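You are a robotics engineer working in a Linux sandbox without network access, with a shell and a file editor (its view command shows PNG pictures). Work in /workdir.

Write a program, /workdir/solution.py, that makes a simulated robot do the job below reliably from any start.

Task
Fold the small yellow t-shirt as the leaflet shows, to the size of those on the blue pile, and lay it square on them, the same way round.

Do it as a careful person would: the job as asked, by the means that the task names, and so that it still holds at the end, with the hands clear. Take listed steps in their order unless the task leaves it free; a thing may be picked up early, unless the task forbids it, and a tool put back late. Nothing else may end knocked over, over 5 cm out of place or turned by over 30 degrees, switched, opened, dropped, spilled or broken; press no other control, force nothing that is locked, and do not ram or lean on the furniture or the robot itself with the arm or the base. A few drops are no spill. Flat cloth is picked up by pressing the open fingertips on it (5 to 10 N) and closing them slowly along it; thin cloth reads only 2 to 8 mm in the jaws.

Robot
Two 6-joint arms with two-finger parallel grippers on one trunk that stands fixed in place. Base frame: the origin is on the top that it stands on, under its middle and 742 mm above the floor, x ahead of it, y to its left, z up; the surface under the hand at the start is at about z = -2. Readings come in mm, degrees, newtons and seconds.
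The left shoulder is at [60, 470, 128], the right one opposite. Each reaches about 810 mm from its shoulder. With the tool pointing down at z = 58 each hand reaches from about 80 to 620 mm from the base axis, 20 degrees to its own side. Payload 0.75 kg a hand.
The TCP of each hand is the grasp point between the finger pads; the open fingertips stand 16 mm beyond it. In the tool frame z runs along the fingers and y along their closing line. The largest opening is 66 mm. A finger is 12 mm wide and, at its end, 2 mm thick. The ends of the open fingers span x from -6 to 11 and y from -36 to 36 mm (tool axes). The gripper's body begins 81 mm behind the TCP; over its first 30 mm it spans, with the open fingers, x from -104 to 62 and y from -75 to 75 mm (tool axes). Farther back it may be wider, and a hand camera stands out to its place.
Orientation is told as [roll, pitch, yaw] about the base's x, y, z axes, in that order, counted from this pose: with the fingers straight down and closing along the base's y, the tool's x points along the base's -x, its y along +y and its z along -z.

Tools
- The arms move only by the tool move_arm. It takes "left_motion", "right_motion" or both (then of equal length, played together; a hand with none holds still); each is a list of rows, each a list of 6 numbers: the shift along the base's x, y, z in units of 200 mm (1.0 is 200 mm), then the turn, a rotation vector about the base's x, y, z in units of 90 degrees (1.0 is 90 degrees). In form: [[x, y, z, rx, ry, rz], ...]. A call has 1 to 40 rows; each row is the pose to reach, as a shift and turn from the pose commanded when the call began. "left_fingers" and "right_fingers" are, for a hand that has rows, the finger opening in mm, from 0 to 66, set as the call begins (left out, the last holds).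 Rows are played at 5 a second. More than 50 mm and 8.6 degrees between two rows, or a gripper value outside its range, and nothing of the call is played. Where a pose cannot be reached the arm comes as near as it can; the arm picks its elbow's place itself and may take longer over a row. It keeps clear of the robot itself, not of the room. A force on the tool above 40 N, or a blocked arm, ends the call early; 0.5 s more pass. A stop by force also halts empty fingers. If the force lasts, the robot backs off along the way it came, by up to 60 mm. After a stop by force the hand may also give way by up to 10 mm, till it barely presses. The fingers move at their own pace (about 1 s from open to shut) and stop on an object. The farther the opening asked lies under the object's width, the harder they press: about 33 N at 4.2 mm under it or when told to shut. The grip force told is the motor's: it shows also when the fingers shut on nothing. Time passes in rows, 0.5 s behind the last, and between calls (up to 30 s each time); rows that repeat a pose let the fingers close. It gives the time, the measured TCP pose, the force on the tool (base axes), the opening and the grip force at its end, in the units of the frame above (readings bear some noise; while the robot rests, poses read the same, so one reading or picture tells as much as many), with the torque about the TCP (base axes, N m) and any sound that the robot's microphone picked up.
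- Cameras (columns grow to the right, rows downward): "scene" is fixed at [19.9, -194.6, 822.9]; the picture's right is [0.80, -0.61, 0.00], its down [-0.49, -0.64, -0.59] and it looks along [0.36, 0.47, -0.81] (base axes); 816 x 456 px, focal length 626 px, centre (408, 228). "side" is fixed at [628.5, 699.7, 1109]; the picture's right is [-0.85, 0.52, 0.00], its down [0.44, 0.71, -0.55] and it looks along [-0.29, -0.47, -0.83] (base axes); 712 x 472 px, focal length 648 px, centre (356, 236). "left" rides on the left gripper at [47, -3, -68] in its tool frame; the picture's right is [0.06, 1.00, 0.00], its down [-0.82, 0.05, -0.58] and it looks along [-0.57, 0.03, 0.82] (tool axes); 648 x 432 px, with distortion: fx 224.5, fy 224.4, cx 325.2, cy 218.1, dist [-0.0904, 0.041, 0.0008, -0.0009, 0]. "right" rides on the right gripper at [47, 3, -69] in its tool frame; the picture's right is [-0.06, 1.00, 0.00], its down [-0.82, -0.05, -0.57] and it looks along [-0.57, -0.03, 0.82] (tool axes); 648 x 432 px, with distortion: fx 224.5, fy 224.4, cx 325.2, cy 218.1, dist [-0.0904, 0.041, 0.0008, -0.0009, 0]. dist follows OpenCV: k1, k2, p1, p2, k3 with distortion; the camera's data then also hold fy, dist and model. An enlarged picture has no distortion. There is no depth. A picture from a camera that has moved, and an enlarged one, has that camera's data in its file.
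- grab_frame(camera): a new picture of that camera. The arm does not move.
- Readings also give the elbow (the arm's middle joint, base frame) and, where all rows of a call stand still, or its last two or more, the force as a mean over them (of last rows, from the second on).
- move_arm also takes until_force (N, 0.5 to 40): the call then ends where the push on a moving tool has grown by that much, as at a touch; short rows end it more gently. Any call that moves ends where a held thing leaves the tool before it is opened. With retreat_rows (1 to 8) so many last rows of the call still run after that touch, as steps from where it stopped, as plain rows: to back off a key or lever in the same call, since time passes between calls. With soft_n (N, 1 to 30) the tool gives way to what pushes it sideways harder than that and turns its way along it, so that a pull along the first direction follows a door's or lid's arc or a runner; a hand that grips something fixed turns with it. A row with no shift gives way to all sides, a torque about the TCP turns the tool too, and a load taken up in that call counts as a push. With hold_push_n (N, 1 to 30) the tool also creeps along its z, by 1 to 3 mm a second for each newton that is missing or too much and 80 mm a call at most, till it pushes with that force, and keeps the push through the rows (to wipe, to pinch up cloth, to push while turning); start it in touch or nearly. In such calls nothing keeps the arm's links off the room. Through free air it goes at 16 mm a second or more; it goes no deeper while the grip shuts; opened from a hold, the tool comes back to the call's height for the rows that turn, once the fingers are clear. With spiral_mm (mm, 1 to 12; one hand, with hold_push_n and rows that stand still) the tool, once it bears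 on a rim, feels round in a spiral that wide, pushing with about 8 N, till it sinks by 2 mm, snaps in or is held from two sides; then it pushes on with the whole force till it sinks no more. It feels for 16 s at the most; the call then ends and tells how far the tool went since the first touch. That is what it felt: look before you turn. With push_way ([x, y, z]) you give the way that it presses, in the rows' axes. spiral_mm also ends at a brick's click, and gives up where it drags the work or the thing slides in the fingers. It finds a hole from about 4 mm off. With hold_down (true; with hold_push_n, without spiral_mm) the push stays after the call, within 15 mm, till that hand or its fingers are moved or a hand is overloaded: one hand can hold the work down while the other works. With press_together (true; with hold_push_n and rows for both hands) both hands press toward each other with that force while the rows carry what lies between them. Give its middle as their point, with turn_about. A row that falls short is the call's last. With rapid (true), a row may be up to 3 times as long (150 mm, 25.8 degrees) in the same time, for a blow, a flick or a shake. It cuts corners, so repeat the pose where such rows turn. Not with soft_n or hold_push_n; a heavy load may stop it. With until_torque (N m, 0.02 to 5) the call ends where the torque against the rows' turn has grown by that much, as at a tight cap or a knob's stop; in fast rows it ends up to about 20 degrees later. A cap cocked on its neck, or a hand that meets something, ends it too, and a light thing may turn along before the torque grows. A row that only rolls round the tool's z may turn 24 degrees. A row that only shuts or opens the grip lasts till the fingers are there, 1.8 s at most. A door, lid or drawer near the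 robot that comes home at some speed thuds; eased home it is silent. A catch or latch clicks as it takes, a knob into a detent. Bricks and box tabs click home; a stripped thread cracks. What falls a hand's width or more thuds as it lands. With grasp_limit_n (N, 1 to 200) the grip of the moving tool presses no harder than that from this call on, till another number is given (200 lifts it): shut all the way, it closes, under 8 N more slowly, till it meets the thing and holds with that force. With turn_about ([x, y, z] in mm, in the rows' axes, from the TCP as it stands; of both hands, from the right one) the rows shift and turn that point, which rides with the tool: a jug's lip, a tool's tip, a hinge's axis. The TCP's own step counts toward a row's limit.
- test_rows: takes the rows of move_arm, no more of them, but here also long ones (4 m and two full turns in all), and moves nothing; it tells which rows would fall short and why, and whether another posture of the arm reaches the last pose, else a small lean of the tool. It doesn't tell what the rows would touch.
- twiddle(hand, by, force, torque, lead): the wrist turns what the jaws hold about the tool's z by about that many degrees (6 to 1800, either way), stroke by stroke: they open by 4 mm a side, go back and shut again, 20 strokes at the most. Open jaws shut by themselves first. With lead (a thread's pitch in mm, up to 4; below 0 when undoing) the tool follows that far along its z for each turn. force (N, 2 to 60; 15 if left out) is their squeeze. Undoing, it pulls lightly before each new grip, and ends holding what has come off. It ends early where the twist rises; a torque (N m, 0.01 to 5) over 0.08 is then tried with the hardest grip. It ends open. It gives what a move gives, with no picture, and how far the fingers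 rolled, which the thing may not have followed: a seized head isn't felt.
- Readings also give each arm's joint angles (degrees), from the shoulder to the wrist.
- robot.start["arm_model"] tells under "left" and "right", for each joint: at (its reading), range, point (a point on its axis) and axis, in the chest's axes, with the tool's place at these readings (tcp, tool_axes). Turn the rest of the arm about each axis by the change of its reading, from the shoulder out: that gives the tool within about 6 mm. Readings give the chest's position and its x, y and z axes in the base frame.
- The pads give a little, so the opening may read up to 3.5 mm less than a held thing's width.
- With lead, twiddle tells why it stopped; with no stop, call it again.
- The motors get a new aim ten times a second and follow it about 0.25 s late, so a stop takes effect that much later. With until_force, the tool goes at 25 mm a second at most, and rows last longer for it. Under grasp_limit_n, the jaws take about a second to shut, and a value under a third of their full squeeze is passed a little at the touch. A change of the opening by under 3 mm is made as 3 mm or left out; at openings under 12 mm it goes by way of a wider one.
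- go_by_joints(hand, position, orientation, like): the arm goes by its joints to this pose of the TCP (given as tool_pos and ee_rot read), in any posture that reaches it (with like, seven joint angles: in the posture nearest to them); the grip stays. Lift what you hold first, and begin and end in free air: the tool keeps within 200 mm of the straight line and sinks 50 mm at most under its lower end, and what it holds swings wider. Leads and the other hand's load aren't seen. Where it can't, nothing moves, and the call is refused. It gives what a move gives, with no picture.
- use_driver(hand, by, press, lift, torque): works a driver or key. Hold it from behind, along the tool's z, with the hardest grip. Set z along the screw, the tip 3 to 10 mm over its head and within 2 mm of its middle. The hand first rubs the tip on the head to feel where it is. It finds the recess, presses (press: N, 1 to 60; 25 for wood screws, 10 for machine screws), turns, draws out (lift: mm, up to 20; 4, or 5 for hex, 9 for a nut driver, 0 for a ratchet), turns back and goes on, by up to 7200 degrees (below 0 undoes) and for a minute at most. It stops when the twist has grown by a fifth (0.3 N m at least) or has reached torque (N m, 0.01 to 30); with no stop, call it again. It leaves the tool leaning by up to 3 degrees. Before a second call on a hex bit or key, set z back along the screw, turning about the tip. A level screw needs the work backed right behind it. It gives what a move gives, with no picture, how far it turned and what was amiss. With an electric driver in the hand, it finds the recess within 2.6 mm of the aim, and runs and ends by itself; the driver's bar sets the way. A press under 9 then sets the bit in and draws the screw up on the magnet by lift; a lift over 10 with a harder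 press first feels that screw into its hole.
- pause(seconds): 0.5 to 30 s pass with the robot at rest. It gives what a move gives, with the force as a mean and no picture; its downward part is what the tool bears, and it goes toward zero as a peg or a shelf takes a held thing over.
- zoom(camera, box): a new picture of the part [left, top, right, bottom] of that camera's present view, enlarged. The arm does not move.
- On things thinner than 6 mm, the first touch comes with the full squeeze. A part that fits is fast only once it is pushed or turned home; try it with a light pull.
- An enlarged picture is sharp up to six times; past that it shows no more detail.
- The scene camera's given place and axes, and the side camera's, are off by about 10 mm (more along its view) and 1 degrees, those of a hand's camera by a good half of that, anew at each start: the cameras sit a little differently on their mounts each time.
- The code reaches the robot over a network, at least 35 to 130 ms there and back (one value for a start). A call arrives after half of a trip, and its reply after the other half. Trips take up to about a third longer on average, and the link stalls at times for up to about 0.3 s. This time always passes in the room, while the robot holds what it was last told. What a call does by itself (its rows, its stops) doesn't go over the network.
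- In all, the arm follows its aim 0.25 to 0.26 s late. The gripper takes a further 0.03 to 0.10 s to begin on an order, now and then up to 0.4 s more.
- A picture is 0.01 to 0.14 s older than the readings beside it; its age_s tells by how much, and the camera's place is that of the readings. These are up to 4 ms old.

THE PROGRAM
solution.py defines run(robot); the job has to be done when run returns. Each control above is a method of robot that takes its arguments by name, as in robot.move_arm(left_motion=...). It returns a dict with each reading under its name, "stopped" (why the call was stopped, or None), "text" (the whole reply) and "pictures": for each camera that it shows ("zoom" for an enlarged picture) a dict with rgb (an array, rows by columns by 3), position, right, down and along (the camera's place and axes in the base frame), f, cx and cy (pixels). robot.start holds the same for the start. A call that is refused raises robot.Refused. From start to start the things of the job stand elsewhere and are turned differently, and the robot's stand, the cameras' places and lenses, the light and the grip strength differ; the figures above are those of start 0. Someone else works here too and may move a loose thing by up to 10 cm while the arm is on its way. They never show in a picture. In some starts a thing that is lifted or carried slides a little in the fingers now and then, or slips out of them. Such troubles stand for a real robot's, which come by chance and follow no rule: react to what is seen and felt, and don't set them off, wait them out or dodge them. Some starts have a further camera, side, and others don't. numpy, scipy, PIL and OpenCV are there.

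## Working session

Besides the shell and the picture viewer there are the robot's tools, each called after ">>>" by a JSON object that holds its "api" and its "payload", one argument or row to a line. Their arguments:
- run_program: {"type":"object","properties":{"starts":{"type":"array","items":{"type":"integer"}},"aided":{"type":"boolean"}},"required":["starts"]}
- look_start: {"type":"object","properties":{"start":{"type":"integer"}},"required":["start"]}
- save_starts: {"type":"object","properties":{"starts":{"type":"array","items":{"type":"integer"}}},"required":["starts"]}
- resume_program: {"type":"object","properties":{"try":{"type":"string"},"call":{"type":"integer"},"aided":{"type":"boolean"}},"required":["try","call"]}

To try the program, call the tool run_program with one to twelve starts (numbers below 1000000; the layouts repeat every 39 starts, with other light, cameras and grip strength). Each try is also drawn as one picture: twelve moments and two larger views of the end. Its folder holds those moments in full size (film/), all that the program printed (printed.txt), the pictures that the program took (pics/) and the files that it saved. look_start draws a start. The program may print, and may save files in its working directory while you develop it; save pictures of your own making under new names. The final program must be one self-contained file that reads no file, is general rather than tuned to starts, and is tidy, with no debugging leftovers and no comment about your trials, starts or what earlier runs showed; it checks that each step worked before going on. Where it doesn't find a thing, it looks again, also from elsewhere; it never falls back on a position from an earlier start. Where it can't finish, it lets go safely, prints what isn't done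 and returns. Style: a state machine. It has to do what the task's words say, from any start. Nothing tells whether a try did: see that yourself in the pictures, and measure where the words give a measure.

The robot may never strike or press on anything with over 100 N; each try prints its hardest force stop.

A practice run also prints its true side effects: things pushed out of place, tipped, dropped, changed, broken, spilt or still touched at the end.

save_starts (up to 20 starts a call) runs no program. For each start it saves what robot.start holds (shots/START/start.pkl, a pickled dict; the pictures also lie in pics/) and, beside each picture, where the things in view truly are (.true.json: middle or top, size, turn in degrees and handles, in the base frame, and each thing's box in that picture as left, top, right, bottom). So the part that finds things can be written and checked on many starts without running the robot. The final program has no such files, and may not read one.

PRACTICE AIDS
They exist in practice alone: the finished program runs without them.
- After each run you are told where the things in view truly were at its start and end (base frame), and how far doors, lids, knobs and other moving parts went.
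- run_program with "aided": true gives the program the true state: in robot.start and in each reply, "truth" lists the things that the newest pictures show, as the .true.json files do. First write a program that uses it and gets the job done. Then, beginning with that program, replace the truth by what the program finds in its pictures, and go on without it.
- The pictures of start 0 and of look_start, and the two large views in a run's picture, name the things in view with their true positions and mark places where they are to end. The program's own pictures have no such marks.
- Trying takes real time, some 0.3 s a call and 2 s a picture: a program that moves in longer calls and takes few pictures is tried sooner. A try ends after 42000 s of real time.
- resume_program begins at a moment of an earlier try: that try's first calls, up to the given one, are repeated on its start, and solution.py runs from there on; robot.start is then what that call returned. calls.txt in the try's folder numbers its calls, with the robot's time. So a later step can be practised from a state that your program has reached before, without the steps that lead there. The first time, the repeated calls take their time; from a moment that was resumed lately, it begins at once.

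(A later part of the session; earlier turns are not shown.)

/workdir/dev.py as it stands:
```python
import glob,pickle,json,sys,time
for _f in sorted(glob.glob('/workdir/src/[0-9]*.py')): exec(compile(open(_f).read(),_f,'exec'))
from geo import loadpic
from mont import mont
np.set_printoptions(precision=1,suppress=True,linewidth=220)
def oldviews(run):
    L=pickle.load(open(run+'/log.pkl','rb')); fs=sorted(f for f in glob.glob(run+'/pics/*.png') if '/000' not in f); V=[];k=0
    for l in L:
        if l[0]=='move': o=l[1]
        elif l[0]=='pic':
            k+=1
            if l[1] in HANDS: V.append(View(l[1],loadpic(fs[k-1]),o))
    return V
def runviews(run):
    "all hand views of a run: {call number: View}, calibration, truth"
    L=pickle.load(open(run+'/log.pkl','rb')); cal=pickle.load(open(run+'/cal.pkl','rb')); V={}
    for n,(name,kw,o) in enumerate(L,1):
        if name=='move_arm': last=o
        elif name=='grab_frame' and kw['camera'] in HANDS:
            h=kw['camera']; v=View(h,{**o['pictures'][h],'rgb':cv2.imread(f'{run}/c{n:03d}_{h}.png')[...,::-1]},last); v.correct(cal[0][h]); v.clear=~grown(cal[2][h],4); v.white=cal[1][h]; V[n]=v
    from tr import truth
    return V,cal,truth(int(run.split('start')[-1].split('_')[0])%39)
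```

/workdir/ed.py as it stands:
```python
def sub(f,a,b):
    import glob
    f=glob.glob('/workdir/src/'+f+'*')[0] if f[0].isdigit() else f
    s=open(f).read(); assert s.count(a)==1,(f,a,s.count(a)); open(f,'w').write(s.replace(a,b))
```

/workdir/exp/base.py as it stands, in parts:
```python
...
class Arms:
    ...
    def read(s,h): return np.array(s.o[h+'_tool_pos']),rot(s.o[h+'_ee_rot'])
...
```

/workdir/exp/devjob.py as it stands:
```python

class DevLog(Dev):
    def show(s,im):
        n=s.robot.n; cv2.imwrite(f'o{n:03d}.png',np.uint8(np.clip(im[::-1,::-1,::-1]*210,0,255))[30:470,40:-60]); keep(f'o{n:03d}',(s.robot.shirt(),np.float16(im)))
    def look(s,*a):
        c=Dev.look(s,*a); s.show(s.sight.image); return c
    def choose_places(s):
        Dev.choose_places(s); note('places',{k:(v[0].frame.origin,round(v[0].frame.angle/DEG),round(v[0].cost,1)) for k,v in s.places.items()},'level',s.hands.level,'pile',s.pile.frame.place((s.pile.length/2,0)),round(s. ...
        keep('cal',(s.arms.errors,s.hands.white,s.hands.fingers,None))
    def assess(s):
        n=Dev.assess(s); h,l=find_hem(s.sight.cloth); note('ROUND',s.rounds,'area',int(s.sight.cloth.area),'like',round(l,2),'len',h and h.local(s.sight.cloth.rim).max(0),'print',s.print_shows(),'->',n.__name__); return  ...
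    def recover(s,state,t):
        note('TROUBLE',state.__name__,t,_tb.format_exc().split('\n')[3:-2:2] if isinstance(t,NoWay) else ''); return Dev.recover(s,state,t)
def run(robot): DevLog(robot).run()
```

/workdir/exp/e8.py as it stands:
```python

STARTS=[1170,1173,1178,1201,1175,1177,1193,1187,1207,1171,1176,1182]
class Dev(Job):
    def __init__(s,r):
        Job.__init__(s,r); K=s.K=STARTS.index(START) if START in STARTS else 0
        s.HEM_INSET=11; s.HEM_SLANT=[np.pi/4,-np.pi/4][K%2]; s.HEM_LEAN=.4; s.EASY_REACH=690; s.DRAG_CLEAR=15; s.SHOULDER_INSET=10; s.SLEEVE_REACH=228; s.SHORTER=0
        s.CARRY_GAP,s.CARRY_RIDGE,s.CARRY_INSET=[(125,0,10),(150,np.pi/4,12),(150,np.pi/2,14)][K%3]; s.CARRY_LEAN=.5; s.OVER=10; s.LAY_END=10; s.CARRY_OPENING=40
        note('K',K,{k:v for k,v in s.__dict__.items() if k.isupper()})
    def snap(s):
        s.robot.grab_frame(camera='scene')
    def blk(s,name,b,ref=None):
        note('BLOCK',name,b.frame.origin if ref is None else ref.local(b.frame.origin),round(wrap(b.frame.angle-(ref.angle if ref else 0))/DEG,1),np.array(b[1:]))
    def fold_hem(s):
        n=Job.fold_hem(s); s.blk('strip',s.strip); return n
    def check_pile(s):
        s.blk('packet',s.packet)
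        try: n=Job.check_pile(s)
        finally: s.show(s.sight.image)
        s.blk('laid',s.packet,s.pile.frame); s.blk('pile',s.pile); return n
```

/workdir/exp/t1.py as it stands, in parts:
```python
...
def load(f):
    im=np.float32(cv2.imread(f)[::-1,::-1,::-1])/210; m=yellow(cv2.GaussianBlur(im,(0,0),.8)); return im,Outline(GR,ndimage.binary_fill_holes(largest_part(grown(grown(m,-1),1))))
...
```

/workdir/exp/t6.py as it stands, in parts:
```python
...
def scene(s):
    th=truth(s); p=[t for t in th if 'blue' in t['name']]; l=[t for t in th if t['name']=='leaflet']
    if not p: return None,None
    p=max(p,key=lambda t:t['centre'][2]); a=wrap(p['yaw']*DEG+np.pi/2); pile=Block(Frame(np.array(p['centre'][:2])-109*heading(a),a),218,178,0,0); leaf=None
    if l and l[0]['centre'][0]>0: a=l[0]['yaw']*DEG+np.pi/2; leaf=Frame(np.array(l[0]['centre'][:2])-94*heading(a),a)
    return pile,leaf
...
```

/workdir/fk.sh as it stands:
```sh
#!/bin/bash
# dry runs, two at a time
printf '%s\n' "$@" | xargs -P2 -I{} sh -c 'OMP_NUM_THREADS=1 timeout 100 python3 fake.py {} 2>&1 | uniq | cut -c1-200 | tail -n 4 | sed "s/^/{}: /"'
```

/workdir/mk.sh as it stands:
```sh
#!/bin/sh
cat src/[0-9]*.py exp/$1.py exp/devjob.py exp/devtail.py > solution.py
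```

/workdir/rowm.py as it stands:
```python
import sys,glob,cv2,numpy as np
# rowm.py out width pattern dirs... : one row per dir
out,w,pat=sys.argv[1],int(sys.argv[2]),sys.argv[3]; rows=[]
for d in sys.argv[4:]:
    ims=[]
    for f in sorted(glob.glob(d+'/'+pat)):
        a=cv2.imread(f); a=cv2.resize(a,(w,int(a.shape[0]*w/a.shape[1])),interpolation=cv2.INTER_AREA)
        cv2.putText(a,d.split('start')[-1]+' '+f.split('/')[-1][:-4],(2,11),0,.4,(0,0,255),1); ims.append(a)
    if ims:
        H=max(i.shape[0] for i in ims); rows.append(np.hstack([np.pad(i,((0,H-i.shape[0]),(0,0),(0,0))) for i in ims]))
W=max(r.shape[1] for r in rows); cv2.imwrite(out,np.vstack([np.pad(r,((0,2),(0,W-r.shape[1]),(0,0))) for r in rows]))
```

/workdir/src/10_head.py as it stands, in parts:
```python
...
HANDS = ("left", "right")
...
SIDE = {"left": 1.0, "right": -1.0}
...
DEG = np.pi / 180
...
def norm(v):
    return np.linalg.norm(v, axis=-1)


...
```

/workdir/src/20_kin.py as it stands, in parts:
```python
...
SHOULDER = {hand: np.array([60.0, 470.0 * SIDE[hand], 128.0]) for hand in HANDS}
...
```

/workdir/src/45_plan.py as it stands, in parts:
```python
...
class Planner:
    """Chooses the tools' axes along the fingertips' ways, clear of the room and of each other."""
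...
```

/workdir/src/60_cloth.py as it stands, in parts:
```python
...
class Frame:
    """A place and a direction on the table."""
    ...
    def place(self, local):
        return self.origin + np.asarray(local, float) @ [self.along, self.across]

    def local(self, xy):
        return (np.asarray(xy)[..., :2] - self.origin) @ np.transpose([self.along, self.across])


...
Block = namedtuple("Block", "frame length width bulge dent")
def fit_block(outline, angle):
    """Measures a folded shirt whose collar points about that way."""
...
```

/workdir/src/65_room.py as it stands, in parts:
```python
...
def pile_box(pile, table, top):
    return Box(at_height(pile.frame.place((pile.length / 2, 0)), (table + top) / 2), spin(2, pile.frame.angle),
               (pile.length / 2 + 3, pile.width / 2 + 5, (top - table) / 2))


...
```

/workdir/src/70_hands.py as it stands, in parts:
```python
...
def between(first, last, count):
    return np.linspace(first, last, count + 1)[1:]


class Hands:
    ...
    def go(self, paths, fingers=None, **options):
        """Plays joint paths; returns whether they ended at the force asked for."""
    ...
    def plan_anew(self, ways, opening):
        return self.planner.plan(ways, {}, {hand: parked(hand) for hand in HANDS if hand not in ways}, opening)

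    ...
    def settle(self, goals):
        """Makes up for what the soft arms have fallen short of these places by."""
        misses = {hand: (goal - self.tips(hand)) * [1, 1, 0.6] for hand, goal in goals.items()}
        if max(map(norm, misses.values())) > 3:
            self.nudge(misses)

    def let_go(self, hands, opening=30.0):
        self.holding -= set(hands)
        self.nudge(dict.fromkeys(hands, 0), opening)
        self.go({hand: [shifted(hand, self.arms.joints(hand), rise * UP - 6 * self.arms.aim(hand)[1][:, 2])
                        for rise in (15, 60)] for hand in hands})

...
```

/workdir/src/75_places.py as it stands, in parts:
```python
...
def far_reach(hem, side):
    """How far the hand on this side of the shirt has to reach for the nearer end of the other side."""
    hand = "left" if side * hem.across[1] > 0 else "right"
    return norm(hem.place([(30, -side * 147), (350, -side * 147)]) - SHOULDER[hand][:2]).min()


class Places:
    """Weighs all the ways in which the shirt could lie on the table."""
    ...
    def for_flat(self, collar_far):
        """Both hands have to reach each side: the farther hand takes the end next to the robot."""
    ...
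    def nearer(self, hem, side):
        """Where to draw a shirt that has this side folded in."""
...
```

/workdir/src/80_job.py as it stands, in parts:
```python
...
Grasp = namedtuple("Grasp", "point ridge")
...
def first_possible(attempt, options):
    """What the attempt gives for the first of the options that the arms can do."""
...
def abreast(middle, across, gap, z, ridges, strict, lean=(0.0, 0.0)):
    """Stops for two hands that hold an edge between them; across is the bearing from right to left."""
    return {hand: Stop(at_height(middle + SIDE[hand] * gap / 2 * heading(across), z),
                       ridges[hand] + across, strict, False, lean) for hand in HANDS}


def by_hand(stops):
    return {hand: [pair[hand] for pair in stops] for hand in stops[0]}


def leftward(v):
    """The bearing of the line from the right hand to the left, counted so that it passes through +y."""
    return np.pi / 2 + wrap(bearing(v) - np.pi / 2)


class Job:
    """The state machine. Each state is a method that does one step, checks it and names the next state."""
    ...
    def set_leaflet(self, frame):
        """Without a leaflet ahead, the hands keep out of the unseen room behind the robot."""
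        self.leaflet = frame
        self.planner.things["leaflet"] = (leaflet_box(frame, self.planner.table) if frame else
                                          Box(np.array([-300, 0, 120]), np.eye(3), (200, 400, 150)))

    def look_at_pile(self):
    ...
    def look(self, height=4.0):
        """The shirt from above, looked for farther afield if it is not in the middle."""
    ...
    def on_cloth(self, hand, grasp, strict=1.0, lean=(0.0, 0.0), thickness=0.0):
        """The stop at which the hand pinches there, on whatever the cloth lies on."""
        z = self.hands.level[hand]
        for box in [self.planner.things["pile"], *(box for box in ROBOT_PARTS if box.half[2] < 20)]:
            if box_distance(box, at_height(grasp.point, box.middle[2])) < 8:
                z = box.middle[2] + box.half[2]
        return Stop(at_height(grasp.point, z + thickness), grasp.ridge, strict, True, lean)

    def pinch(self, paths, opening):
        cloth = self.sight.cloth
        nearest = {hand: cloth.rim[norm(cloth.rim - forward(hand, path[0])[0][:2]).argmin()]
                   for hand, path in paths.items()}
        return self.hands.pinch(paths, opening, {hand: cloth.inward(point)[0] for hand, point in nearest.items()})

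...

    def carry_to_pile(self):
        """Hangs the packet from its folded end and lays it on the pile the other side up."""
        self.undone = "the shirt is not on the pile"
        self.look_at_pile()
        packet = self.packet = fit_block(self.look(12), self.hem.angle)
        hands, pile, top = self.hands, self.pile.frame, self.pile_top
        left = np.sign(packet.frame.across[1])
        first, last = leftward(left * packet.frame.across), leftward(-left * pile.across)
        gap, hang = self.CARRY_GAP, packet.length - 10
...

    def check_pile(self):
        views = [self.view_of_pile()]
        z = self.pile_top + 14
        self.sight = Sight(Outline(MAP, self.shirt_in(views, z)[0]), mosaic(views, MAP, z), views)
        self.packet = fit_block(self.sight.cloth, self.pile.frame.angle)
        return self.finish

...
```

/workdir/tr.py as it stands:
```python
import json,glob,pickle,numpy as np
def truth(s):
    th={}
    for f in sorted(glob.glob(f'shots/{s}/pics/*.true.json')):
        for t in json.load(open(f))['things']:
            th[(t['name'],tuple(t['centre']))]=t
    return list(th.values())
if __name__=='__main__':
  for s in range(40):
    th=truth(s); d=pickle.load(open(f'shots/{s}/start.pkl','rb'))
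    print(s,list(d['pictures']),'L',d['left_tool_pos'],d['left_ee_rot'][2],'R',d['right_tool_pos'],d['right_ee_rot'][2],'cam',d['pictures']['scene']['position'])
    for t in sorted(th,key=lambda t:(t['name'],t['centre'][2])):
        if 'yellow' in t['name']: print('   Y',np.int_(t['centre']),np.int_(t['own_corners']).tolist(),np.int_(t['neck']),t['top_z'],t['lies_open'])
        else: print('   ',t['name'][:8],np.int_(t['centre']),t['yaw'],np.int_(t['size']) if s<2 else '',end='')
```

```bash
cd /workdir && python3 - <<'EOF'
from ed import sub
sub('75','''    """How far the hand on this side of the shirt has to reach for the nearer end of the other side."""
    hand = "left" if side * hem.across[1] > 0 else "right"
    return norm(hem.place([(30, -side * 147), (350, -side * 147)]) - SHOULDER[hand][:2]).min()
''','''    """How far the hand on this side of the shirt has to reach: for the hem, and for one end of the other side."""
    hand = "left" if side * hem.across[1] > 0 else "right"
    reach = norm(hem.place([(8, side * 60), (30, -side * 147), (350, -side * 147)]) - SHOULDER[hand][:2])
    return max(reach[0], reach[1:].min())
''')
s=open('src/80_job.py').read()
a=s.index('    def carry_to_pile(self'); b=s.index('    def check_pile(self')
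s=s[:a]+'''    def carry_stops(self, packet, grips):
        """Stops that pinch the folded end at these places across it, hang the packet up and lay it on the pile."""
        pile, top, frame = self.pile.frame, self.pile_top, packet.frame
        left = np.sign(frame.across[1])
        first, last = leftward(left * frame.across), leftward(-left * pile.across)
        gap, off, hang, lean = grips[0] - grips[1], left * np.mean(grips), packet.length - 10, self.CARRY_LEAN
        ridges = {hand: self.CARRY_RIDGE * SIDE[hand] * left * (abs(v) > 55) for hand, v in zip(HANDS, grips)}
        stops = [{hand: self.on_cloth(hand, Grasp(frame.place((self.CARRY_INSET, left * v)), first + ridges[hand]),
                                      1.0, lean * frame.along, 4) for hand, v in zip(HANDS, grips)}]
        high = top + hang + 35
        for share in (0.15, 0.45, 0.75, 1):
            stops.append(abreast(frame.place((10 + 0.7 * hang * share ** 1.5, off)), first, gap, high * share,
                                 ridges, 0.5, lean * (1 - share) * frame.along))
        begin, end = frame.place((10 + 0.7 * hang, off)), pile.place((hang + self.OVER + 8, -off))
        for x in between([*begin, first], [*end, last], 5):
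            clear_of_mast = np.sqrt(max(0, 1 - (x[1] / 210) ** 2)) * 150
            stops.append(abreast(np.array([max(x[0], clear_of_mast or x[0]), x[1]]), x[2], gap, high, ridges, 0.5))
        for share in np.linspace(0, 1, 8):
            u, z = self.LAY_END + (hang + self.OVER - self.LAY_END) * (1 - share), top + 18 + (hang - 18) * (1 - share ** 1.25)
            stops.append(abreast(pile.place((u, -off)), last, gap, z, ridges, 1.0, lean * share * pile.along))
        return stops

    def carry_to_pile(self):
        """Hangs the packet from its folded end and lays it on the pile the other side up."""
        self.undone = "the shirt is not on the pile"
        self.look_at_pile()
        hands = self.hands
        packet = self.packet = fit_block(self.look(12), self.hem.angle)
        half = self.CARRY_GAP / 2

        def plan(grips):
            stops = self.carry_stops(packet, grips)
            return stops, hands.plan_anew(by_hand(stops), self.CARRY_OPENING)[0]

        stops, paths = first_possible(plan, [(half, -half), (75, -75), (35, -75), (75, -35)])
        paths = self.pinch(paths, self.CARRY_OPENING)
        hands.go({hand: path[:9] for hand, path in paths.items()})
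        self.snap()
        hands.go({hand: path[9:] for hand, path in paths.items()}, step=30)
        hands.settle({hand: stop.point for hand, stop in stops[-1].items()})
        self.snap()
        hands.let_go(HANDS, 34)
        return self.check_pile

'''+s[b:]
open('src/80_job.py','w').write(s)
EOF
cat > exp/t8.py <<'EOF'
exec(open('exp/t6.py').read().split("if __name__")[0])
import os
class RB:
    start=pickle.load(open('shots/0/start.pkl','rb')); Refused=KeyError
def job(s):
    pile,leaf=scene(s)
    if pile is None: return None
    j=Job(RB); j.pile=pile; j.pile_top=34; j.hands.level=dict(left=0,right=0); P=j.planner; P.things['pile']=pile_box(pile,0,39); j.far_edge=600 if leaf else 435
    j.set_leaflet(leaf and Frame((500,leaf.origin[1]),0))
    f=f'/tmp/pl{s}.pkl'
    j.room=Places(P,j.far_edge)
    if os.path.exists(f): o,a=pickle.load(open(f,'rb'))
    else: p=j.room.for_flat(pile.frame.along[0]<0)[0].frame; o,a=p.origin,p.angle; pickle.dump((o,a),open(f,'wb'))
    j.hem=Frame(o,a); side=np.sign(j.hem.local(pile.frame.origin)[1]); j.r0=far_reach(j.hem,side)
    if j.r0>690: j.hem=j.room.nearer(j.hem,side)
    j.r1=far_reach(j.hem,side); return j
if __name__=='__main__':
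  for s in map(int,sys.argv[1:]):
    j=job(s)
    if not j: continue
    j.CARRY_LEAN=.5; j.OVER=10; j.LAY_END=10; j.CARRY_INSET=10; out=[]
    for j.CARRY_RIDGE,g in((0,(62,-62)),(np.pi/2,(75,-75)),(0,(35,-75)),(0,(75,-35))):
        st=j.carry_stops(Block(Frame(j.hem.place((203,0)),j.hem.angle),217,178,0,0),g); P=j.planner; G=[]
        og=Planner.gaps; P.gaps=lambda *a:(G.append(og(P,*a)),np.zeros(3))[1]
        try: c=P.plan(by_hand(st),{},{},40)[1]; out.append(f'{c:.1f}{G[0].round().astype(int)}')
        except NoWay as e: out.append(str(e)[:12])
    print(s,np.int_(j.pile.frame.place((109,0))),round(j.pile.frame.angle/DEG),int(j.r0),int(j.r1),*out)
EOF
export OMP_NUM_THREADS=1; (python3 exp/t8.py $(seq 0 19) > /tmp/a.txt &  python3 exp/t8.py $(seq 20 38) > /tmp/b.txt; wait); cat /tmp/a.txt /tmp/b.txt
```

```text
0 [ 251 -131] -2 764 678 0.5[18 28 25] 0.2[15 23  7] 0.7[46 12 19] 0.6[38 12 37]
1 [ 107 -246] 4 698 631 0.8[-13  19  12] 0.5[18 22 18] 1.0[-7  7 12] 1.0[-14  19  12]
2 [212 209] 172 671 671 0.7[40 38 27] 0.3[16 35 27] 0.7[32 37 23] 1.0[32 38 12]
3 [ 317 -132] 14 750 687 0.3[15 35 38] 0.2[19 33 21] 0.3[18 33 35] 0.6[38 21 37]
4 [ 123 -211] 7 698 631 0.9[-7 11 12] 0.3[18 19 27] 0.9[-14  13  12] 0.9[19 23 12]
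5 [  -6 -202] -12 675 675 no room for  no room for  1.4[14  8 12] no room for 
6 [ 263 -234] -7 709 635 0.7[50 18 34] 0.4[16 31 30] 1.0[40 12 23] 0.7[47 12 33]
7 [  89 -189] 13 709 640 0.9[14 15 12] 0.4[16  8 36] 1.0[-4 17 12] 0.9[19  9 12]
8 [ 280 -120] 16 750 687 0.5[49 20 36] 0.2[14 33  8] 0.7[40 12 23] 0.3[18 33 37]
9 [193 184] -156 731 666 0.7[15 37 26] 0.3[16 35 22] 0.6[19 35 25] 1.1[18 37 12]
10 [  42 -217] -11 658 658 1.1[14  8 12] 0.6[14  7 35] 1.3[13 17 12] no room for 
11 [ 206 -255] 10 702 597 0.7[20 27 11] 0.4[16 29 15] 1.4[26  4 22] 0.8[-14  29  12]
12 [ 165 -208] -2 721 662 0.7[50  8 38] 0.3[16 32 34] 0.9[-6 35 11] 0.9[20 37 12]
13 [ 250 -193] -2 740 656 0.5[50 23 36] 0.2[17 30 38] 0.7[39 12 24] 0.7[45 12 38]
14 [ 159 -246] -17 694 627 0.9[13 12 37] 0.5[20 19 20] 1.2[-5 31 12] 1.1[19 12 37]
15 [ 268 -182] -30 750 687 0.6[16 30 37] 0.3[14 30 36] 0.8[24 12 37] 0.5[13 27 37]
16 [154 226] 152 694 629 0.6[19 38 33] 0.5[16 19 34] 0.6[15 38 33] 1.3[40 38 12]
17 [ 99 237] -180 658 658 1.0[11 37 18] 0.5[17 35 14] 2.4[-11  37 -20] 1.7[18 31  8]
18 [ 120 -227] 21 698 631 0.8[-8  9 12] 0.4[15 21 18] 0.9[-20  10  12] 1.0[-15  16  12]
19 [ 240 -256] -3 694 627 0.7[18 32  8] 0.4[20 29 29] 1.6[34 12 21] 0.8[14 35  4]
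20 [ 153 -246] -15 694 627 0.9[13 21 37] 0.5[20 32 20] 1.3[-2 31 12] 1.1[-2 36 12]
21 [ 263 -245] -9 698 631 0.8[49 18 27] 0.4[18 32 21] 1.2[45  3 36] 0.7[35 12 38]
22 [ 173 -243] -31 698 631 1.0[13 22 37] 0.6[18 33 32] 1.5[21 12 37] 1.1[15 36 12]
23 [ 106 -237] -19 702 631 1.1[13  9 37] 0.5[16 22 35] 1.3[13 27 11] 1.2[20  4 37]
25 [  67 -225] 20 694 627 0.8[-8 12 12] 0.5[ 8 14 26] 1.1[-13   8  12] 1.0[-14  10  12]
26 [ 162 -206] 2 733 675 0.8[15  7 37] 0.3[21 24 34] 0.9[-1 20 12] 0.7[19 30 12]
27 [ 270 -179] 10 745 655 0.5[16 33  2] 0.2[19 33 20] 0.7[39 12 38] 0.3[11 30 37]
28 [  92 -214] -4 698 631 0.9[ 7 19 12] 0.4[18 17 35] 1.1[ 8 20 12] 1.2[ 5 13 12]
29 [142 181] 178 717 638 0.7[16 28 27] 0.2[15 14 20] 1.9[ 4 38 -6] 1.3[19 22 12]
30 [ 213 -235] -20 709 635 0.8[10 19 37] 0.4[16 27 36] 1.2[14 12 37] 0.8[15 35 12]
31 [ 171 -151] -6 750 687 0.6[17 19 37] 0.2[22 19 37] 0.8[20 21 10] 0.6[13 20 37]
32 [ 107 -200] -9 721 662 1.0[15 19 12] 0.4[16 15 35] 1.1[ 4 24 12] 1.2[17  6 11]
33 [  45 -247] 10 675 675 0.9[-9 14 14] 0.6[ 9 19 25] 1.2[ 3 11  5] 1.1[-11  11  12]
34 [255 143] -178 732 643 0.5[39 37 28] 0.2[13 21 32] 0.6[31 37 25] 1.0[26 38 12]
35 [ 222 -237] -24 709 635 0.8[19 23 37] 0.5[16 33 36] 1.3[20 12 37] 0.9[14 35 12]
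36 [ 197 -262] -3 702 597 0.7[ 2 32  9] 0.5[16 29 24] 1.0[-1 31 10] 0.9[-8 31  6]
37 [272 250] 168 671 671 0.9[33 38 27] 0.4[17 35 25] 0.5[18 37 31] 0.6[20 37 22]
38 [ 190 -200] 27 745 686 0.5[13 22 12] 0.3[15 26 27] 0.6[11 21 12] 0.5[17 26 12]
```

```bash
cd /workdir && sed -i 's/s.EASY_REACH=690/s.EASY_REACH=[690,722][K%2]/; s/^STARTS=.*/STARTS=[1170,1173,1174,1181,1175,1177,1193,1187,1207,1171,1176,1182]/' exp/e8.py; ./mk.sh e8; time ./fk.sh 1170 1173 1175 1171
```

```text
1170: drawn [465.1 125.8] -171.63363575983936 691.3449327973519
1170: 1170 0 time 192
1173: drawn [496.1 106.3] -171.9233289819249 676.2008198699041
1173: 1173 3 time 228
1175: 1175 5 time 211
1171: carry_to_pile: the arms can do it in none of the ways
1171: 1171 1 time 438
real	0m52.063s
user	1m20.282s
sys	0m3.924s
```

```bash
cd /workdir && python3 - <<'EOF'
from ed import sub
sub('80','def carry_stops(self, packet, grips):','def carry_stops(self, packet, grips, ridge):')
sub('80','ridges = {hand: self.CARRY_RIDGE * SIDE','ridges = {hand: ridge * SIDE')
sub('80','''        def plan(grips):
            stops = self.carry_stops(packet, grips)''','''        def plan(option):
            stops = self.carry_stops(packet, *option)''')
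sub('80','[(half, -half), (75, -75), (35, -75), (75, -35)])','[((half, -half), self.CARRY_RIDGE), ((75, -75), np.pi / 2), ((35, -75), 0), ((75, -35), 0)])')
EOF
./mk.sh e8; ./fk.sh 1171 1174
```

```text
1171: 1171 1 time 202
1174: drawn [486.9  54.6] -169.70805727860855 632.4969522076701
1174: 1174 4 time 229
```

>>> {"api": "run_program", "payload": {
  "starts": [1170,1173,1174,1181,1175,1177,1193,1187,1207,1171,1176,1182],
  "aided": true
}}

```text
start 1170: the program ran to its end; ended at 315 s after 213 calls; force stops 0; side effects: none; picture: runs/014_start1170/film.png
truly, at the start (base frame, mm): small yellow t-shirt middle [314.0, 142.0, 20.0], its own corners (two of the hem, then the upper outer ends) [[269.0, 109.0, 1.0], [317.0, 149.0, 0.0], [359.0, 88.0, -1.0], [247.0, 245.0, -1.0]], the middle of its top edge [351.0, 186.0, 0.0], 22% lying open; folded blue t-shirt middle [251.0, -131.0, 29.0], turned -92.0 degrees; folded blue t-shirt middle [249.0, -141.0, 8.0], turned -95.0 degrees; leaflet middle [580.0, 76.0, 131.0], turned -99.0 degrees
truly, at the end (base frame, mm): small yellow t-shirt middle [409.0, 259.0, 7.0], its own corners (two of the hem, then the upper outer ends) [[250.0, 153.0, 0.0], [392.0, -6.0, 17.0], [296.0, 293.0, -1.0], [405.0, 455.0, 9.0]], the middle of its top edge [505.0, 428.0, 11.0], 56% lying open; folded blue t-shirt middle [251.0, -131.0, 29.0], turned -92.0 degrees; folded blue t-shirt middle [249.0, -141.0, 8.0], turned -95.0 degrees

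start 1173: the program ran to its end; ended at 401 s after 319 calls; force stops 0; side effects: none; picture: runs/014_start1173/film.png
truly, at the start (base frame, mm): small yellow t-shirt middle [255.0, 102.0, 18.0], its own corners (two of the hem, then the upper outer ends) [[204.0, 79.0, -1.0], [259.0, 108.0, -2.0], [288.0, 40.0, -3.0], [211.0, 217.0, -3.0]], the middle of its top edge [301.0, 137.0, -2.0], 22% lying open; folded blue t-shirt middle [317.0, -132.0, 27.0], turned -76.0 degrees; folded blue t-shirt middle [319.0, -136.0, 6.0], turned -79.0 degrees; leaflet middle [554.0, 215.0, 129.0], turned -97.0 degrees
truly, at the end (base frame, mm): small yellow t-shirt middle [292.0, -140.0, 51.0], its own corners (two of the hem, then the upper outer ends) [[327.0, -38.0, 38.0], [372.0, -216.0, 38.0], [379.0, -140.0, 47.0], [359.0, -97.0, 38.0]], the middle of its top edge [386.0, -111.0, 44.0], 30% lying open; folded blue t-shirt middle [317.0, -132.0, 27.0], turned -76.0 degrees; folded blue t-shirt middle [319.0, -136.0, 6.0], turned -79.0 degrees

start 1174: the program ran to its end; ended at 459 s after 293 calls; force stops 0; side effects: none; picture: runs/014_start1174/film.png
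truly, at the start (base frame, mm): small yellow t-shirt middle [246.0, 32.0, 15.0], its own corners (two of the hem, then the upper outer ends) [[191.0, 19.0, -4.0], [251.0, 37.0, -5.0], [265.0, -36.0, -6.0], [226.0, 153.0, -5.0]], the middle of its top edge [298.0, 57.0, -5.0], 22% lying open; leaflet middle [492.0, 9.0, 126.0], turned -102.0 degrees; folded blue t-shirt middle [123.0, -211.0, 24.0], turned -83.0 degrees; folded blue t-shirt middle [125.0, -213.0, 3.0], turned -85.0 degrees
truly, at the end (base frame, mm): small yellow t-shirt middle [362.0, 82.0, 7.0], its own corners (two of the hem, then the upper outer ends) [[476.0, 312.0, 10.0], [390.0, 197.0, 2.0], [295.0, 26.0, 12.0], [225.0, 129.0, -4.0]], the middle of its top edge [326.0, -108.0, -5.0], 38% lying open; folded blue t-shirt middle [123.0, -211.0, 24.0], turned -83.0 degrees; folded blue t-shirt middle [125.0, -213.0, 3.0], turned -85.0 degrees
draw_nearer: the pinch caught nothing

start 1181: the program ran to its end; ended at 357 s after 255 calls; force stops 0; side effects: none; picture: runs/014_start1181/film.png
truly, at the start (base frame, mm): small yellow t-shirt middle [325.0, 40.0, 16.0], its own corners (two of the hem, then the upper outer ends) [[272.0, 23.0, -3.0], [330.0, 45.0, -4.0], [350.0, -26.0, -5.0], [296.0, 160.0, -4.0]], the middle of its top edge [375.0, 69.0, -4.0], 22% lying open; folded blue t-shirt middle [206.0, -255.0, 25.0], turned -80.0 degrees; folded blue t-shirt middle [208.0, -257.0, 4.0], turned -82.0 degrees; leaflet middle [609.0, -68.0, 127.0], turned -74.0 degrees
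truly, at the end (base frame, mm): small yellow t-shirt middle [182.0, -270.0, 49.0], its own corners (two of the hem, then the upper outer ends) [[250.0, -144.0, 31.0], [261.0, -319.0, 44.0], [295.0, -343.0, 20.0], [148.0, -148.0, 46.0]], the middle of its top edge [294.0, -200.0, 45.0], 32% lying open; folded blue t-shirt middle [206.0, -255.0, 25.0], turned -80.0 degrees; folded blue t-shirt middle [208.0, -257.0, 4.0], turned -82.0 degrees

start 1175: the program ran to its end; ended at 344 s after 243 calls; force stops 0; side effects: none; picture: runs/014_start1175/film.png
truly, at the start (base frame, mm): small yellow t-shirt middle [162.0, 88.0, 19.0], its own corners (two of the hem, then the upper outer ends) [[106.0, 91.0, 0.0], [168.0, 91.0, -1.0], [162.0, 18.0, -2.0], [176.0, 210.0, -1.0]], the middle of its top edge [219.0, 98.0, -1.0], 22% lying open; leaflet middle [495.0, 136.0, 130.0], turned -103.0 degrees; folded blue t-shirt middle [-6.0, -202.0, 28.0], turned -102.0 degrees
truly, at the end (base frame, mm): small yellow t-shirt middle [197.0, -34.0, 9.0], its own corners (two of the hem, then the upper outer ends) [[247.0, -27.0, 8.0], [167.0, 237.0, 13.0], [340.0, 0.0, 0.0], [272.0, -176.0, -2.0]], the middle of its top edge [191.0, -204.0, 5.0], 39% lying open; leaflet middle [497.0, 138.0, 130.0], turned -104.0 degrees; folded blue t-shirt middle [-6.0, -202.0, 28.0], turned -102.0 degrees

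start 1177: the program ran to its end; ended at 369 s after 250 calls; force stops 0; side effects: none; picture: runs/014_start1177/film.png
truly, at the start (base frame, mm): small yellow t-shirt middle [195.0, 42.0, 14.0], its own corners (two of the hem, then the upper outer ends) [[152.0, 7.0, -5.0], [197.0, 49.0, -6.0], [242.0, -10.0, -6.0], [124.0, 143.0, -6.0]], the middle of its top edge [230.0, 88.0, -6.0], 22% lying open; leaflet middle [447.0, 73.0, 125.0], turned -103.0 degrees; folded blue t-shirt middle [89.0, -189.0, 24.0], turned -77.0 degrees; folded blue t-shirt middle [92.0, -193.0, 3.0], turned -79.0 degrees
truly, at the end (base frame, mm): small yellow t-shirt middle [91.0, -196.0, 42.0], its own corners (two of the hem, then the upper outer ends) [[125.0, -83.0, 30.0], [133.0, -297.0, 6.0], [168.0, -246.0, 41.0], [126.0, -83.0, 9.0]], the middle of its top edge [225.0, -187.0, 34.0], 38% lying open; folded blue t-shirt middle [89.0, -188.0, 24.0], turned -77.0 degrees; folded blue t-shirt middle [92.0, -192.0, 3.0], turned -79.0 degrees; leaflet middle [446.0, 77.0, 125.0], turned -103.0 degrees

start 1193: the program ran to its end; ended at 405 s after 286 calls; force stops 0; side effects: none; picture: runs/014_start1193/film.png
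truly, at the start (base frame, mm): small yellow t-shirt middle [196.0, 37.0, 18.0], its own corners (two of the hem, then the upper outer ends) [[153.0, 1.0, 0.0], [198.0, 44.0, -2.0], [244.0, -14.0, -2.0], [123.0, 136.0, -2.0]], the middle of its top edge [231.0, 83.0, -1.0], 22% lying open; leaflet middle [446.0, 192.0, 129.0], turned -93.0 degrees; folded blue t-shirt middle [106.0, -237.0, 28.0], turned -109.0 degrees; folded blue t-shirt middle [100.0, -240.0, 7.0], turned -111.0 degrees
truly, at the end (base frame, mm): small yellow t-shirt middle [92.0, -222.0, 57.0], its own corners (two of the hem, then the upper outer ends) [[164.0, -134.0, 31.0], [112.0, -298.0, 44.0], [140.0, -245.0, 41.0], [136.0, -199.0, 39.0]], the middle of its top edge [177.0, -283.0, 41.0], 27% lying open; leaflet middle [448.0, 197.0, 129.0], turned -93.0 degrees; folded blue t-shirt middle [102.0, -235.0, 28.0], turned -106.0 degrees; folded blue t-shirt middle [97.0, -240.0, 7.0], turned -109.0 degrees

start 1187: the program ran to its end; ended at 333 s after 229 calls; force stops 0; side effects: kid tee is still touched; picture: runs/014_start1187/film.png
truly, at the start (base frame, mm): small yellow t-shirt middle [163.0, -100.0, 17.0], its own corners (two of the hem, then the upper outer ends) [[214.0, -77.0, -2.0], [159.0, -106.0, -3.0], [131.0, -38.0, -4.0], [206.0, -216.0, -3.0]], the middle of its top edge [117.0, -135.0, -3.0], 22% lying open; folded blue t-shirt middle [99.0, 237.0, 26.0], turned 90.0 degrees; folded blue t-shirt middle [101.0, 247.0, 5.0], turned 88.0 degrees
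truly, at the end (base frame, mm): small yellow t-shirt middle [214.0, 6.0, 1.0], its own corners (two of the hem, then the upper outer ends) [[65.0, 126.0, 1.0], [77.0, -175.0, 5.0], [356.0, -194.0, 3.0], [275.0, 242.0, 1.0]], the middle of its top edge [392.0, 49.0, 7.0], 78% lying open; folded blue t-shirt middle [99.0, 237.0, 26.0], turned 90.0 degrees; folded blue t-shirt middle [101.0, 247.0, 5.0], turned 88.0 degrees

start 1207: the program ran to its end; ended at 325 s after 233 calls; force stops 0; side effects: none; picture: runs/014_start1207/film.png
truly, at the start (base frame, mm): small yellow t-shirt middle [172.0, -42.0, 18.0], its own corners (two of the hem, then the upper outer ends) [[227.0, -35.0, -1.0], [166.0, -46.0, -3.0], [159.0, 27.0, -3.0], [179.0, -165.0, -3.0]], the middle of its top edge [117.0, -62.0, -2.0], 22% lying open; folded blue t-shirt middle [272.0, 250.0, 27.0], turned 78.0 degrees; folded blue t-shirt middle [276.0, 261.0, 6.0], turned 75.0 degrees
truly, at the end (base frame, mm): small yellow t-shirt middle [217.0, -86.0, 3.0], its own corners (two of the hem, then the upper outer ends) [[83.0, -245.0, 0.0], [107.0, 38.0, 8.0], [259.0, 76.0, 3.0], [346.0, -229.0, 14.0]], the middle of its top edge [408.0, -60.0, -1.0], 71% lying open; folded blue t-shirt middle [272.0, 250.0, 27.0], turned 78.0 degrees; folded blue t-shirt middle [276.0, 261.0, 6.0], turned 75.0 degrees

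start 1171: the program ran to its end; ended at 372 s after 257 calls; force stops 0; side effects: none; picture: runs/014_start1171/film.png
truly, at the start (base frame, mm): small yellow t-shirt middle [271.0, 56.0, 17.0], its own corners (two of the hem, then the upper outer ends) [[223.0, 28.0, -2.0], [275.0, 63.0, -4.0], [311.0, -2.0, -4.0], [215.0, 166.0, -4.0]], the middle of its top edge [313.0, 96.0, -3.0], 22% lying open; leaflet middle [564.0, -31.0, 127.0], turned -97.0 degrees; folded blue t-shirt middle [107.0, -246.0, 26.0], turned -86.0 degrees; folded blue t-shirt middle [106.0, -257.0, 5.0], turned -89.0 degrees
truly, at the end (base frame, mm): small yellow t-shirt middle [261.0, 122.0, 1.0], its own corners (two of the hem, then the upper outer ends) [[402.0, 283.0, 40.0], [462.0, 22.0, 22.0], [155.0, -62.0, 12.0], [112.0, 290.0, -1.0]], the middle of its top edge [69.0, 88.0, -3.0], 80% lying open; folded blue t-shirt middle [107.0, -246.0, 26.0], turned -86.0 degrees; folded blue t-shirt middle [106.0, -257.0, 5.0], turned -89.0 degrees

start 1176: the program ran to its end; ended at 380 s after 268 calls; force stops 0; side effects: none; picture: runs/014_start1176/film.png
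truly, at the start (base frame, mm): small yellow t-shirt middle [264.0, 90.0, 21.0], its own corners (two of the hem, then the upper outer ends) [[218.0, 59.0, 3.0], [267.0, 97.0, 1.0], [307.0, 35.0, 1.0], [201.0, 196.0, 1.0]], the middle of its top edge [303.0, 133.0, 1.0], 22% lying open; folded blue t-shirt middle [263.0, -234.0, 31.0], turned -97.0 degrees; folded blue t-shirt middle [261.0, -248.0, 10.0], turned -100.0 degrees; leaflet middle [611.0, 92.0, 132.0], turned -101.0 degrees
truly, at the end (base frame, mm): small yellow t-shirt middle [373.0, 96.0, 7.0], its own corners (two of the hem, then the upper outer ends) [[229.0, 273.0, 1.0], [184.0, -6.0, 1.0], [414.0, -154.0, 9.0], [478.0, 321.0, 6.0]], the middle of its top edge [366.0, 96.0, 6.0], 66% lying open; folded blue t-shirt middle [263.0, -234.0, 31.0], turned -97.0 degrees; folded blue t-shirt middle [261.0, -248.0, 10.0], turned -100.0 degrees
draw_nearer: the pinch caught nothing

start 1182: the program ran to its end; ended at 452 s after 344 calls; force stops 0; side effects: kid tee is still touched; picture: runs/014_start1182/film.png
truly, at the start (base frame, mm): small yellow t-shirt middle [225.0, 131.0, 21.0], its own corners (two of the hem, then the upper outer ends) [[176.0, 105.0, 2.0], [229.0, 137.0, 1.0], [262.0, 72.0, 0.0], [174.0, 243.0, 1.0]], the middle of its top edge [269.0, 169.0, 1.0], 21% lying open; folded blue t-shirt middle [165.0, -208.0, 30.0], turned -92.0 degrees; folded blue t-shirt middle [164.0, -217.0, 9.0], turned -95.0 degrees; leaflet middle [586.0, 135.0, 132.0], turned -85.0 degrees
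truly, at the end (base frame, mm): small yellow t-shirt middle [208.0, 132.0, 7.0], its own corners (two of the hem, then the upper outer ends) [[315.0, -79.0, 12.0], [438.0, 191.0, 8.0], [229.0, 373.0, 12.0], [65.0, -54.0, 31.0]], the middle of its top edge [210.0, 127.0, 5.0], 67% lying open; folded blue t-shirt middle [165.0, -208.0, 30.0], turned -92.0 degrees; folded blue t-shirt middle [164.0, -217.0, 9.0], turned -95.0 degrees
carry_to_pile: the pinch caught nothing
```

```bash
cd /workdir; cat > summ.py <<'EOF'
import sys,glob,re
for d in sorted(glob.glob(f'runs/{sys.argv[1]}_*')):
    if len(sys.argv)>2 and d.split('start')[-1] not in sys.argv[2:]: continue
    out=[]; n=''
    for l in open(d+'/notes.txt'):
        if l[0]=='#': n=l.split()[0][1:]
        if l.startswith('ROUND'):
            w=l.split(); out.append(f"{int(w[3])//1000}k/{w[5]}{'P' if 'True' in l else ''}>{w[-1][:3].upper() if w[-1].startswith('fold') else w[-1][:3]}")
        elif l.startswith('TROUBLE'): out.append(f'[{n} '+l[8:].split('[')[0].strip()[:62]+']')
        elif l.startswith(('BLOCK','Trace','NOTE')): out.append('\n    '+n+' '+l.strip()[:150])
    print(d.split('start')[-1],*out)
EOF
python3 summ.py 014
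```

```text
1170 30k/0.0P>str 38k/0.53>str 60k/0.0>spr 83k/0.0P>spr 64k/0.0>spr 49k/0.0>str 36k/0.38>str 54k/0.0>spr 87k/0.0>spr 93k/0.92>lay 109k/0.9>lay 47k/0.0>spr 47k/0.0>fin
1171 28k/0.0>str 43k/0.14>str 42k/0.0>spr 57k/0.18>spr 62k/0.53>spr 87k/0.62>spr 59k/0.11>str 53k/0.0>spr 96k/0.74>lay 109k/0.91>lay 107k/0.9>lay 115k/0.95>lay 115k/0.95>fin
1173 29k/0.0P>str 55k/0.0>spr 97k/0.32P>spr 94k/0.66>spr 81k/0.32>spr 93k/0.96>lay 133k/0.95>FOL 
    268 BLOCK strip [433.9 140.9] -160.9 [427.4 132.3   6.3   6.3] 
    291 BLOCK packet [217.7  54.8] -165.0 [191.2 150.3   5.4   4.7] 
    293 BLOCK laid [-16.8  -6.1] 2.6 [216.1 213.4  19.2  24.5] 
    293 BLOCK pile [ 206.2 -159.7] 14.3 [214.8 175.    4.5   5.4]
1174 29k/0.0P>str 38k/0.37>str 51k/0.0>spr 70k/0.52>spr 61k/0.47>str 54k/0.0>spr 76k/0.12>spr 92k/0.68>spr 75k/0.0>spr 93k/0.98>lay 130k/0.98>FOL [250 draw_nearer the pinch caught nothing] 92k/0.59>spr 92k/0.59>fin
1175 30k/0.0P>str 37k/0.0>str 41k/0.61>str 40k/0.34P>str 52k/0.0>spr 67k/0.04>spr 53k/0.34>spr 45k/0.0>spr 52k/0.26>spr 40k/0.0>str 62k/0.0>spr 90k/0.18>spr 90k/0.18>fin
1176 28k/0.0>str 64k/0.0P>spr 63k/0.16>spr 45k/0.0>str 42k/0.0>spr 96k/0.0>spr 95k/0.85>lay 123k/0.91>FOL [197 draw_nearer the pinch caught nothing] 85k/0.63>spr 51k/0.3>spr 48k/0.0>str 59k/0.0>spr 59k/0.0>fin
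1177 29k/0.0>str 59k/0.0P>spr 81k/0.0>spr 93k/0.94>lay 126k/0.97>lay 133k/0.92>FOL 
    200 BLOCK strip [434.  207.8] -164.4 [424.6 157.   10.1  32.4] 
    222 BLOCK packet [237.4 138.5] -167.4 [214.1 167.8  14.8  12.6] 
    224 BLOCK laid [-6.4 -3.2] 0.1 [249.4 237.8  15.2  27.5] 
    224 BLOCK pile [ -21.8 -212. ] 12.1 [216.6 178.2   5.7   6.2]
1181 30k/0.0>str 56k/0.0P>spr 54k/0.0>spr 69k/0.78>str 42k/0.0>spr 92k/0.04>spr 104k/0.96>lay 130k/0.9>FOL 
    207 BLOCK strip [501.3  49.2] -174.6 [438.2 138.1  19.1  17.9] 
    227 BLOCK packet [240.1  41.3] -168.8 [225.  152.3  21.1  37.5] 
    229 BLOCK laid [ 1.6 66.7] -35.7 [264.7 198.2  26.8  34.5] 
    229 BLOCK pile [  96.1 -279.3] 10.4 [218.5 179.1   5.    5.4]
1182 30k/0.0P>str 48k/0.0>spr 58k/0.0P>spr 97k/0.86>lay 136k/0.99>FOL 
    194 BLOCK strip [432.3 214.4] -159.1 [431.9 127.2   7.9  17.4] [223 carry_to_pile the pinch caught nothing] 26k/0.0>str 51k/0.12>spr 57k/0.0>spr 46k/0.0>str 65k/0.0P>spr 82k/0.69>spr 87k/0.37>spr 87k/0.37>fin
1187 29k/0.0P>str 57k/0.0P>spr 59k/0.0>spr 41k/0.0>spr 35k/0.0>str 44k/0.12>str 56k/0.0>spr 79k/0.76>spr 80k/0.0>spr 51k/0.56>str 51k/0.0>spr 96k/0.81>lay 96k/0.81>fin
1193 28k/0.0>str 55k/0.0>spr 79k/0.01>spr 47k/0.0>spr 37k/0.0>spr 90k/0.95>lay 127k/0.95>FOL 
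    229 BLOCK strip [452.7 122.3] -168.1 [410.9 130.8   9.3  23.8] 
    258 BLOCK packet [216.3  57.7] -169.0 [182.8 136.9  14.7   2.8] 
    260 BLOCK laid [-12.5 -20.4] 14.8 [239.8 180.1  22.8  27.4] 
    260 BLOCK pile [   4.2 -203.8] -17.8 [217.  177.    5.1   5.9]
1207 27k/0.0P>str 32k/0.0>str 52k/0.0P>spr 74k/0.62P>spr 69k/0.01>spr 54k/0.59>str 50k/0.0>spr 91k/0.72>lay 128k/0.92P>lay 100k/0.95>lay 107k/0.96>lay 104k/0.92>lay 104k/0.92>fin
```

```bash
cd /workdir && python3 rowm.py v/a.png 110 'o*.png' runs/014*117[0-5]; python3 rowm.py v/b.png 110 'o*.png' runs/014*117[67] runs/014*118* runs/014*119* runs/014*120*
```

```text
(no output)
```

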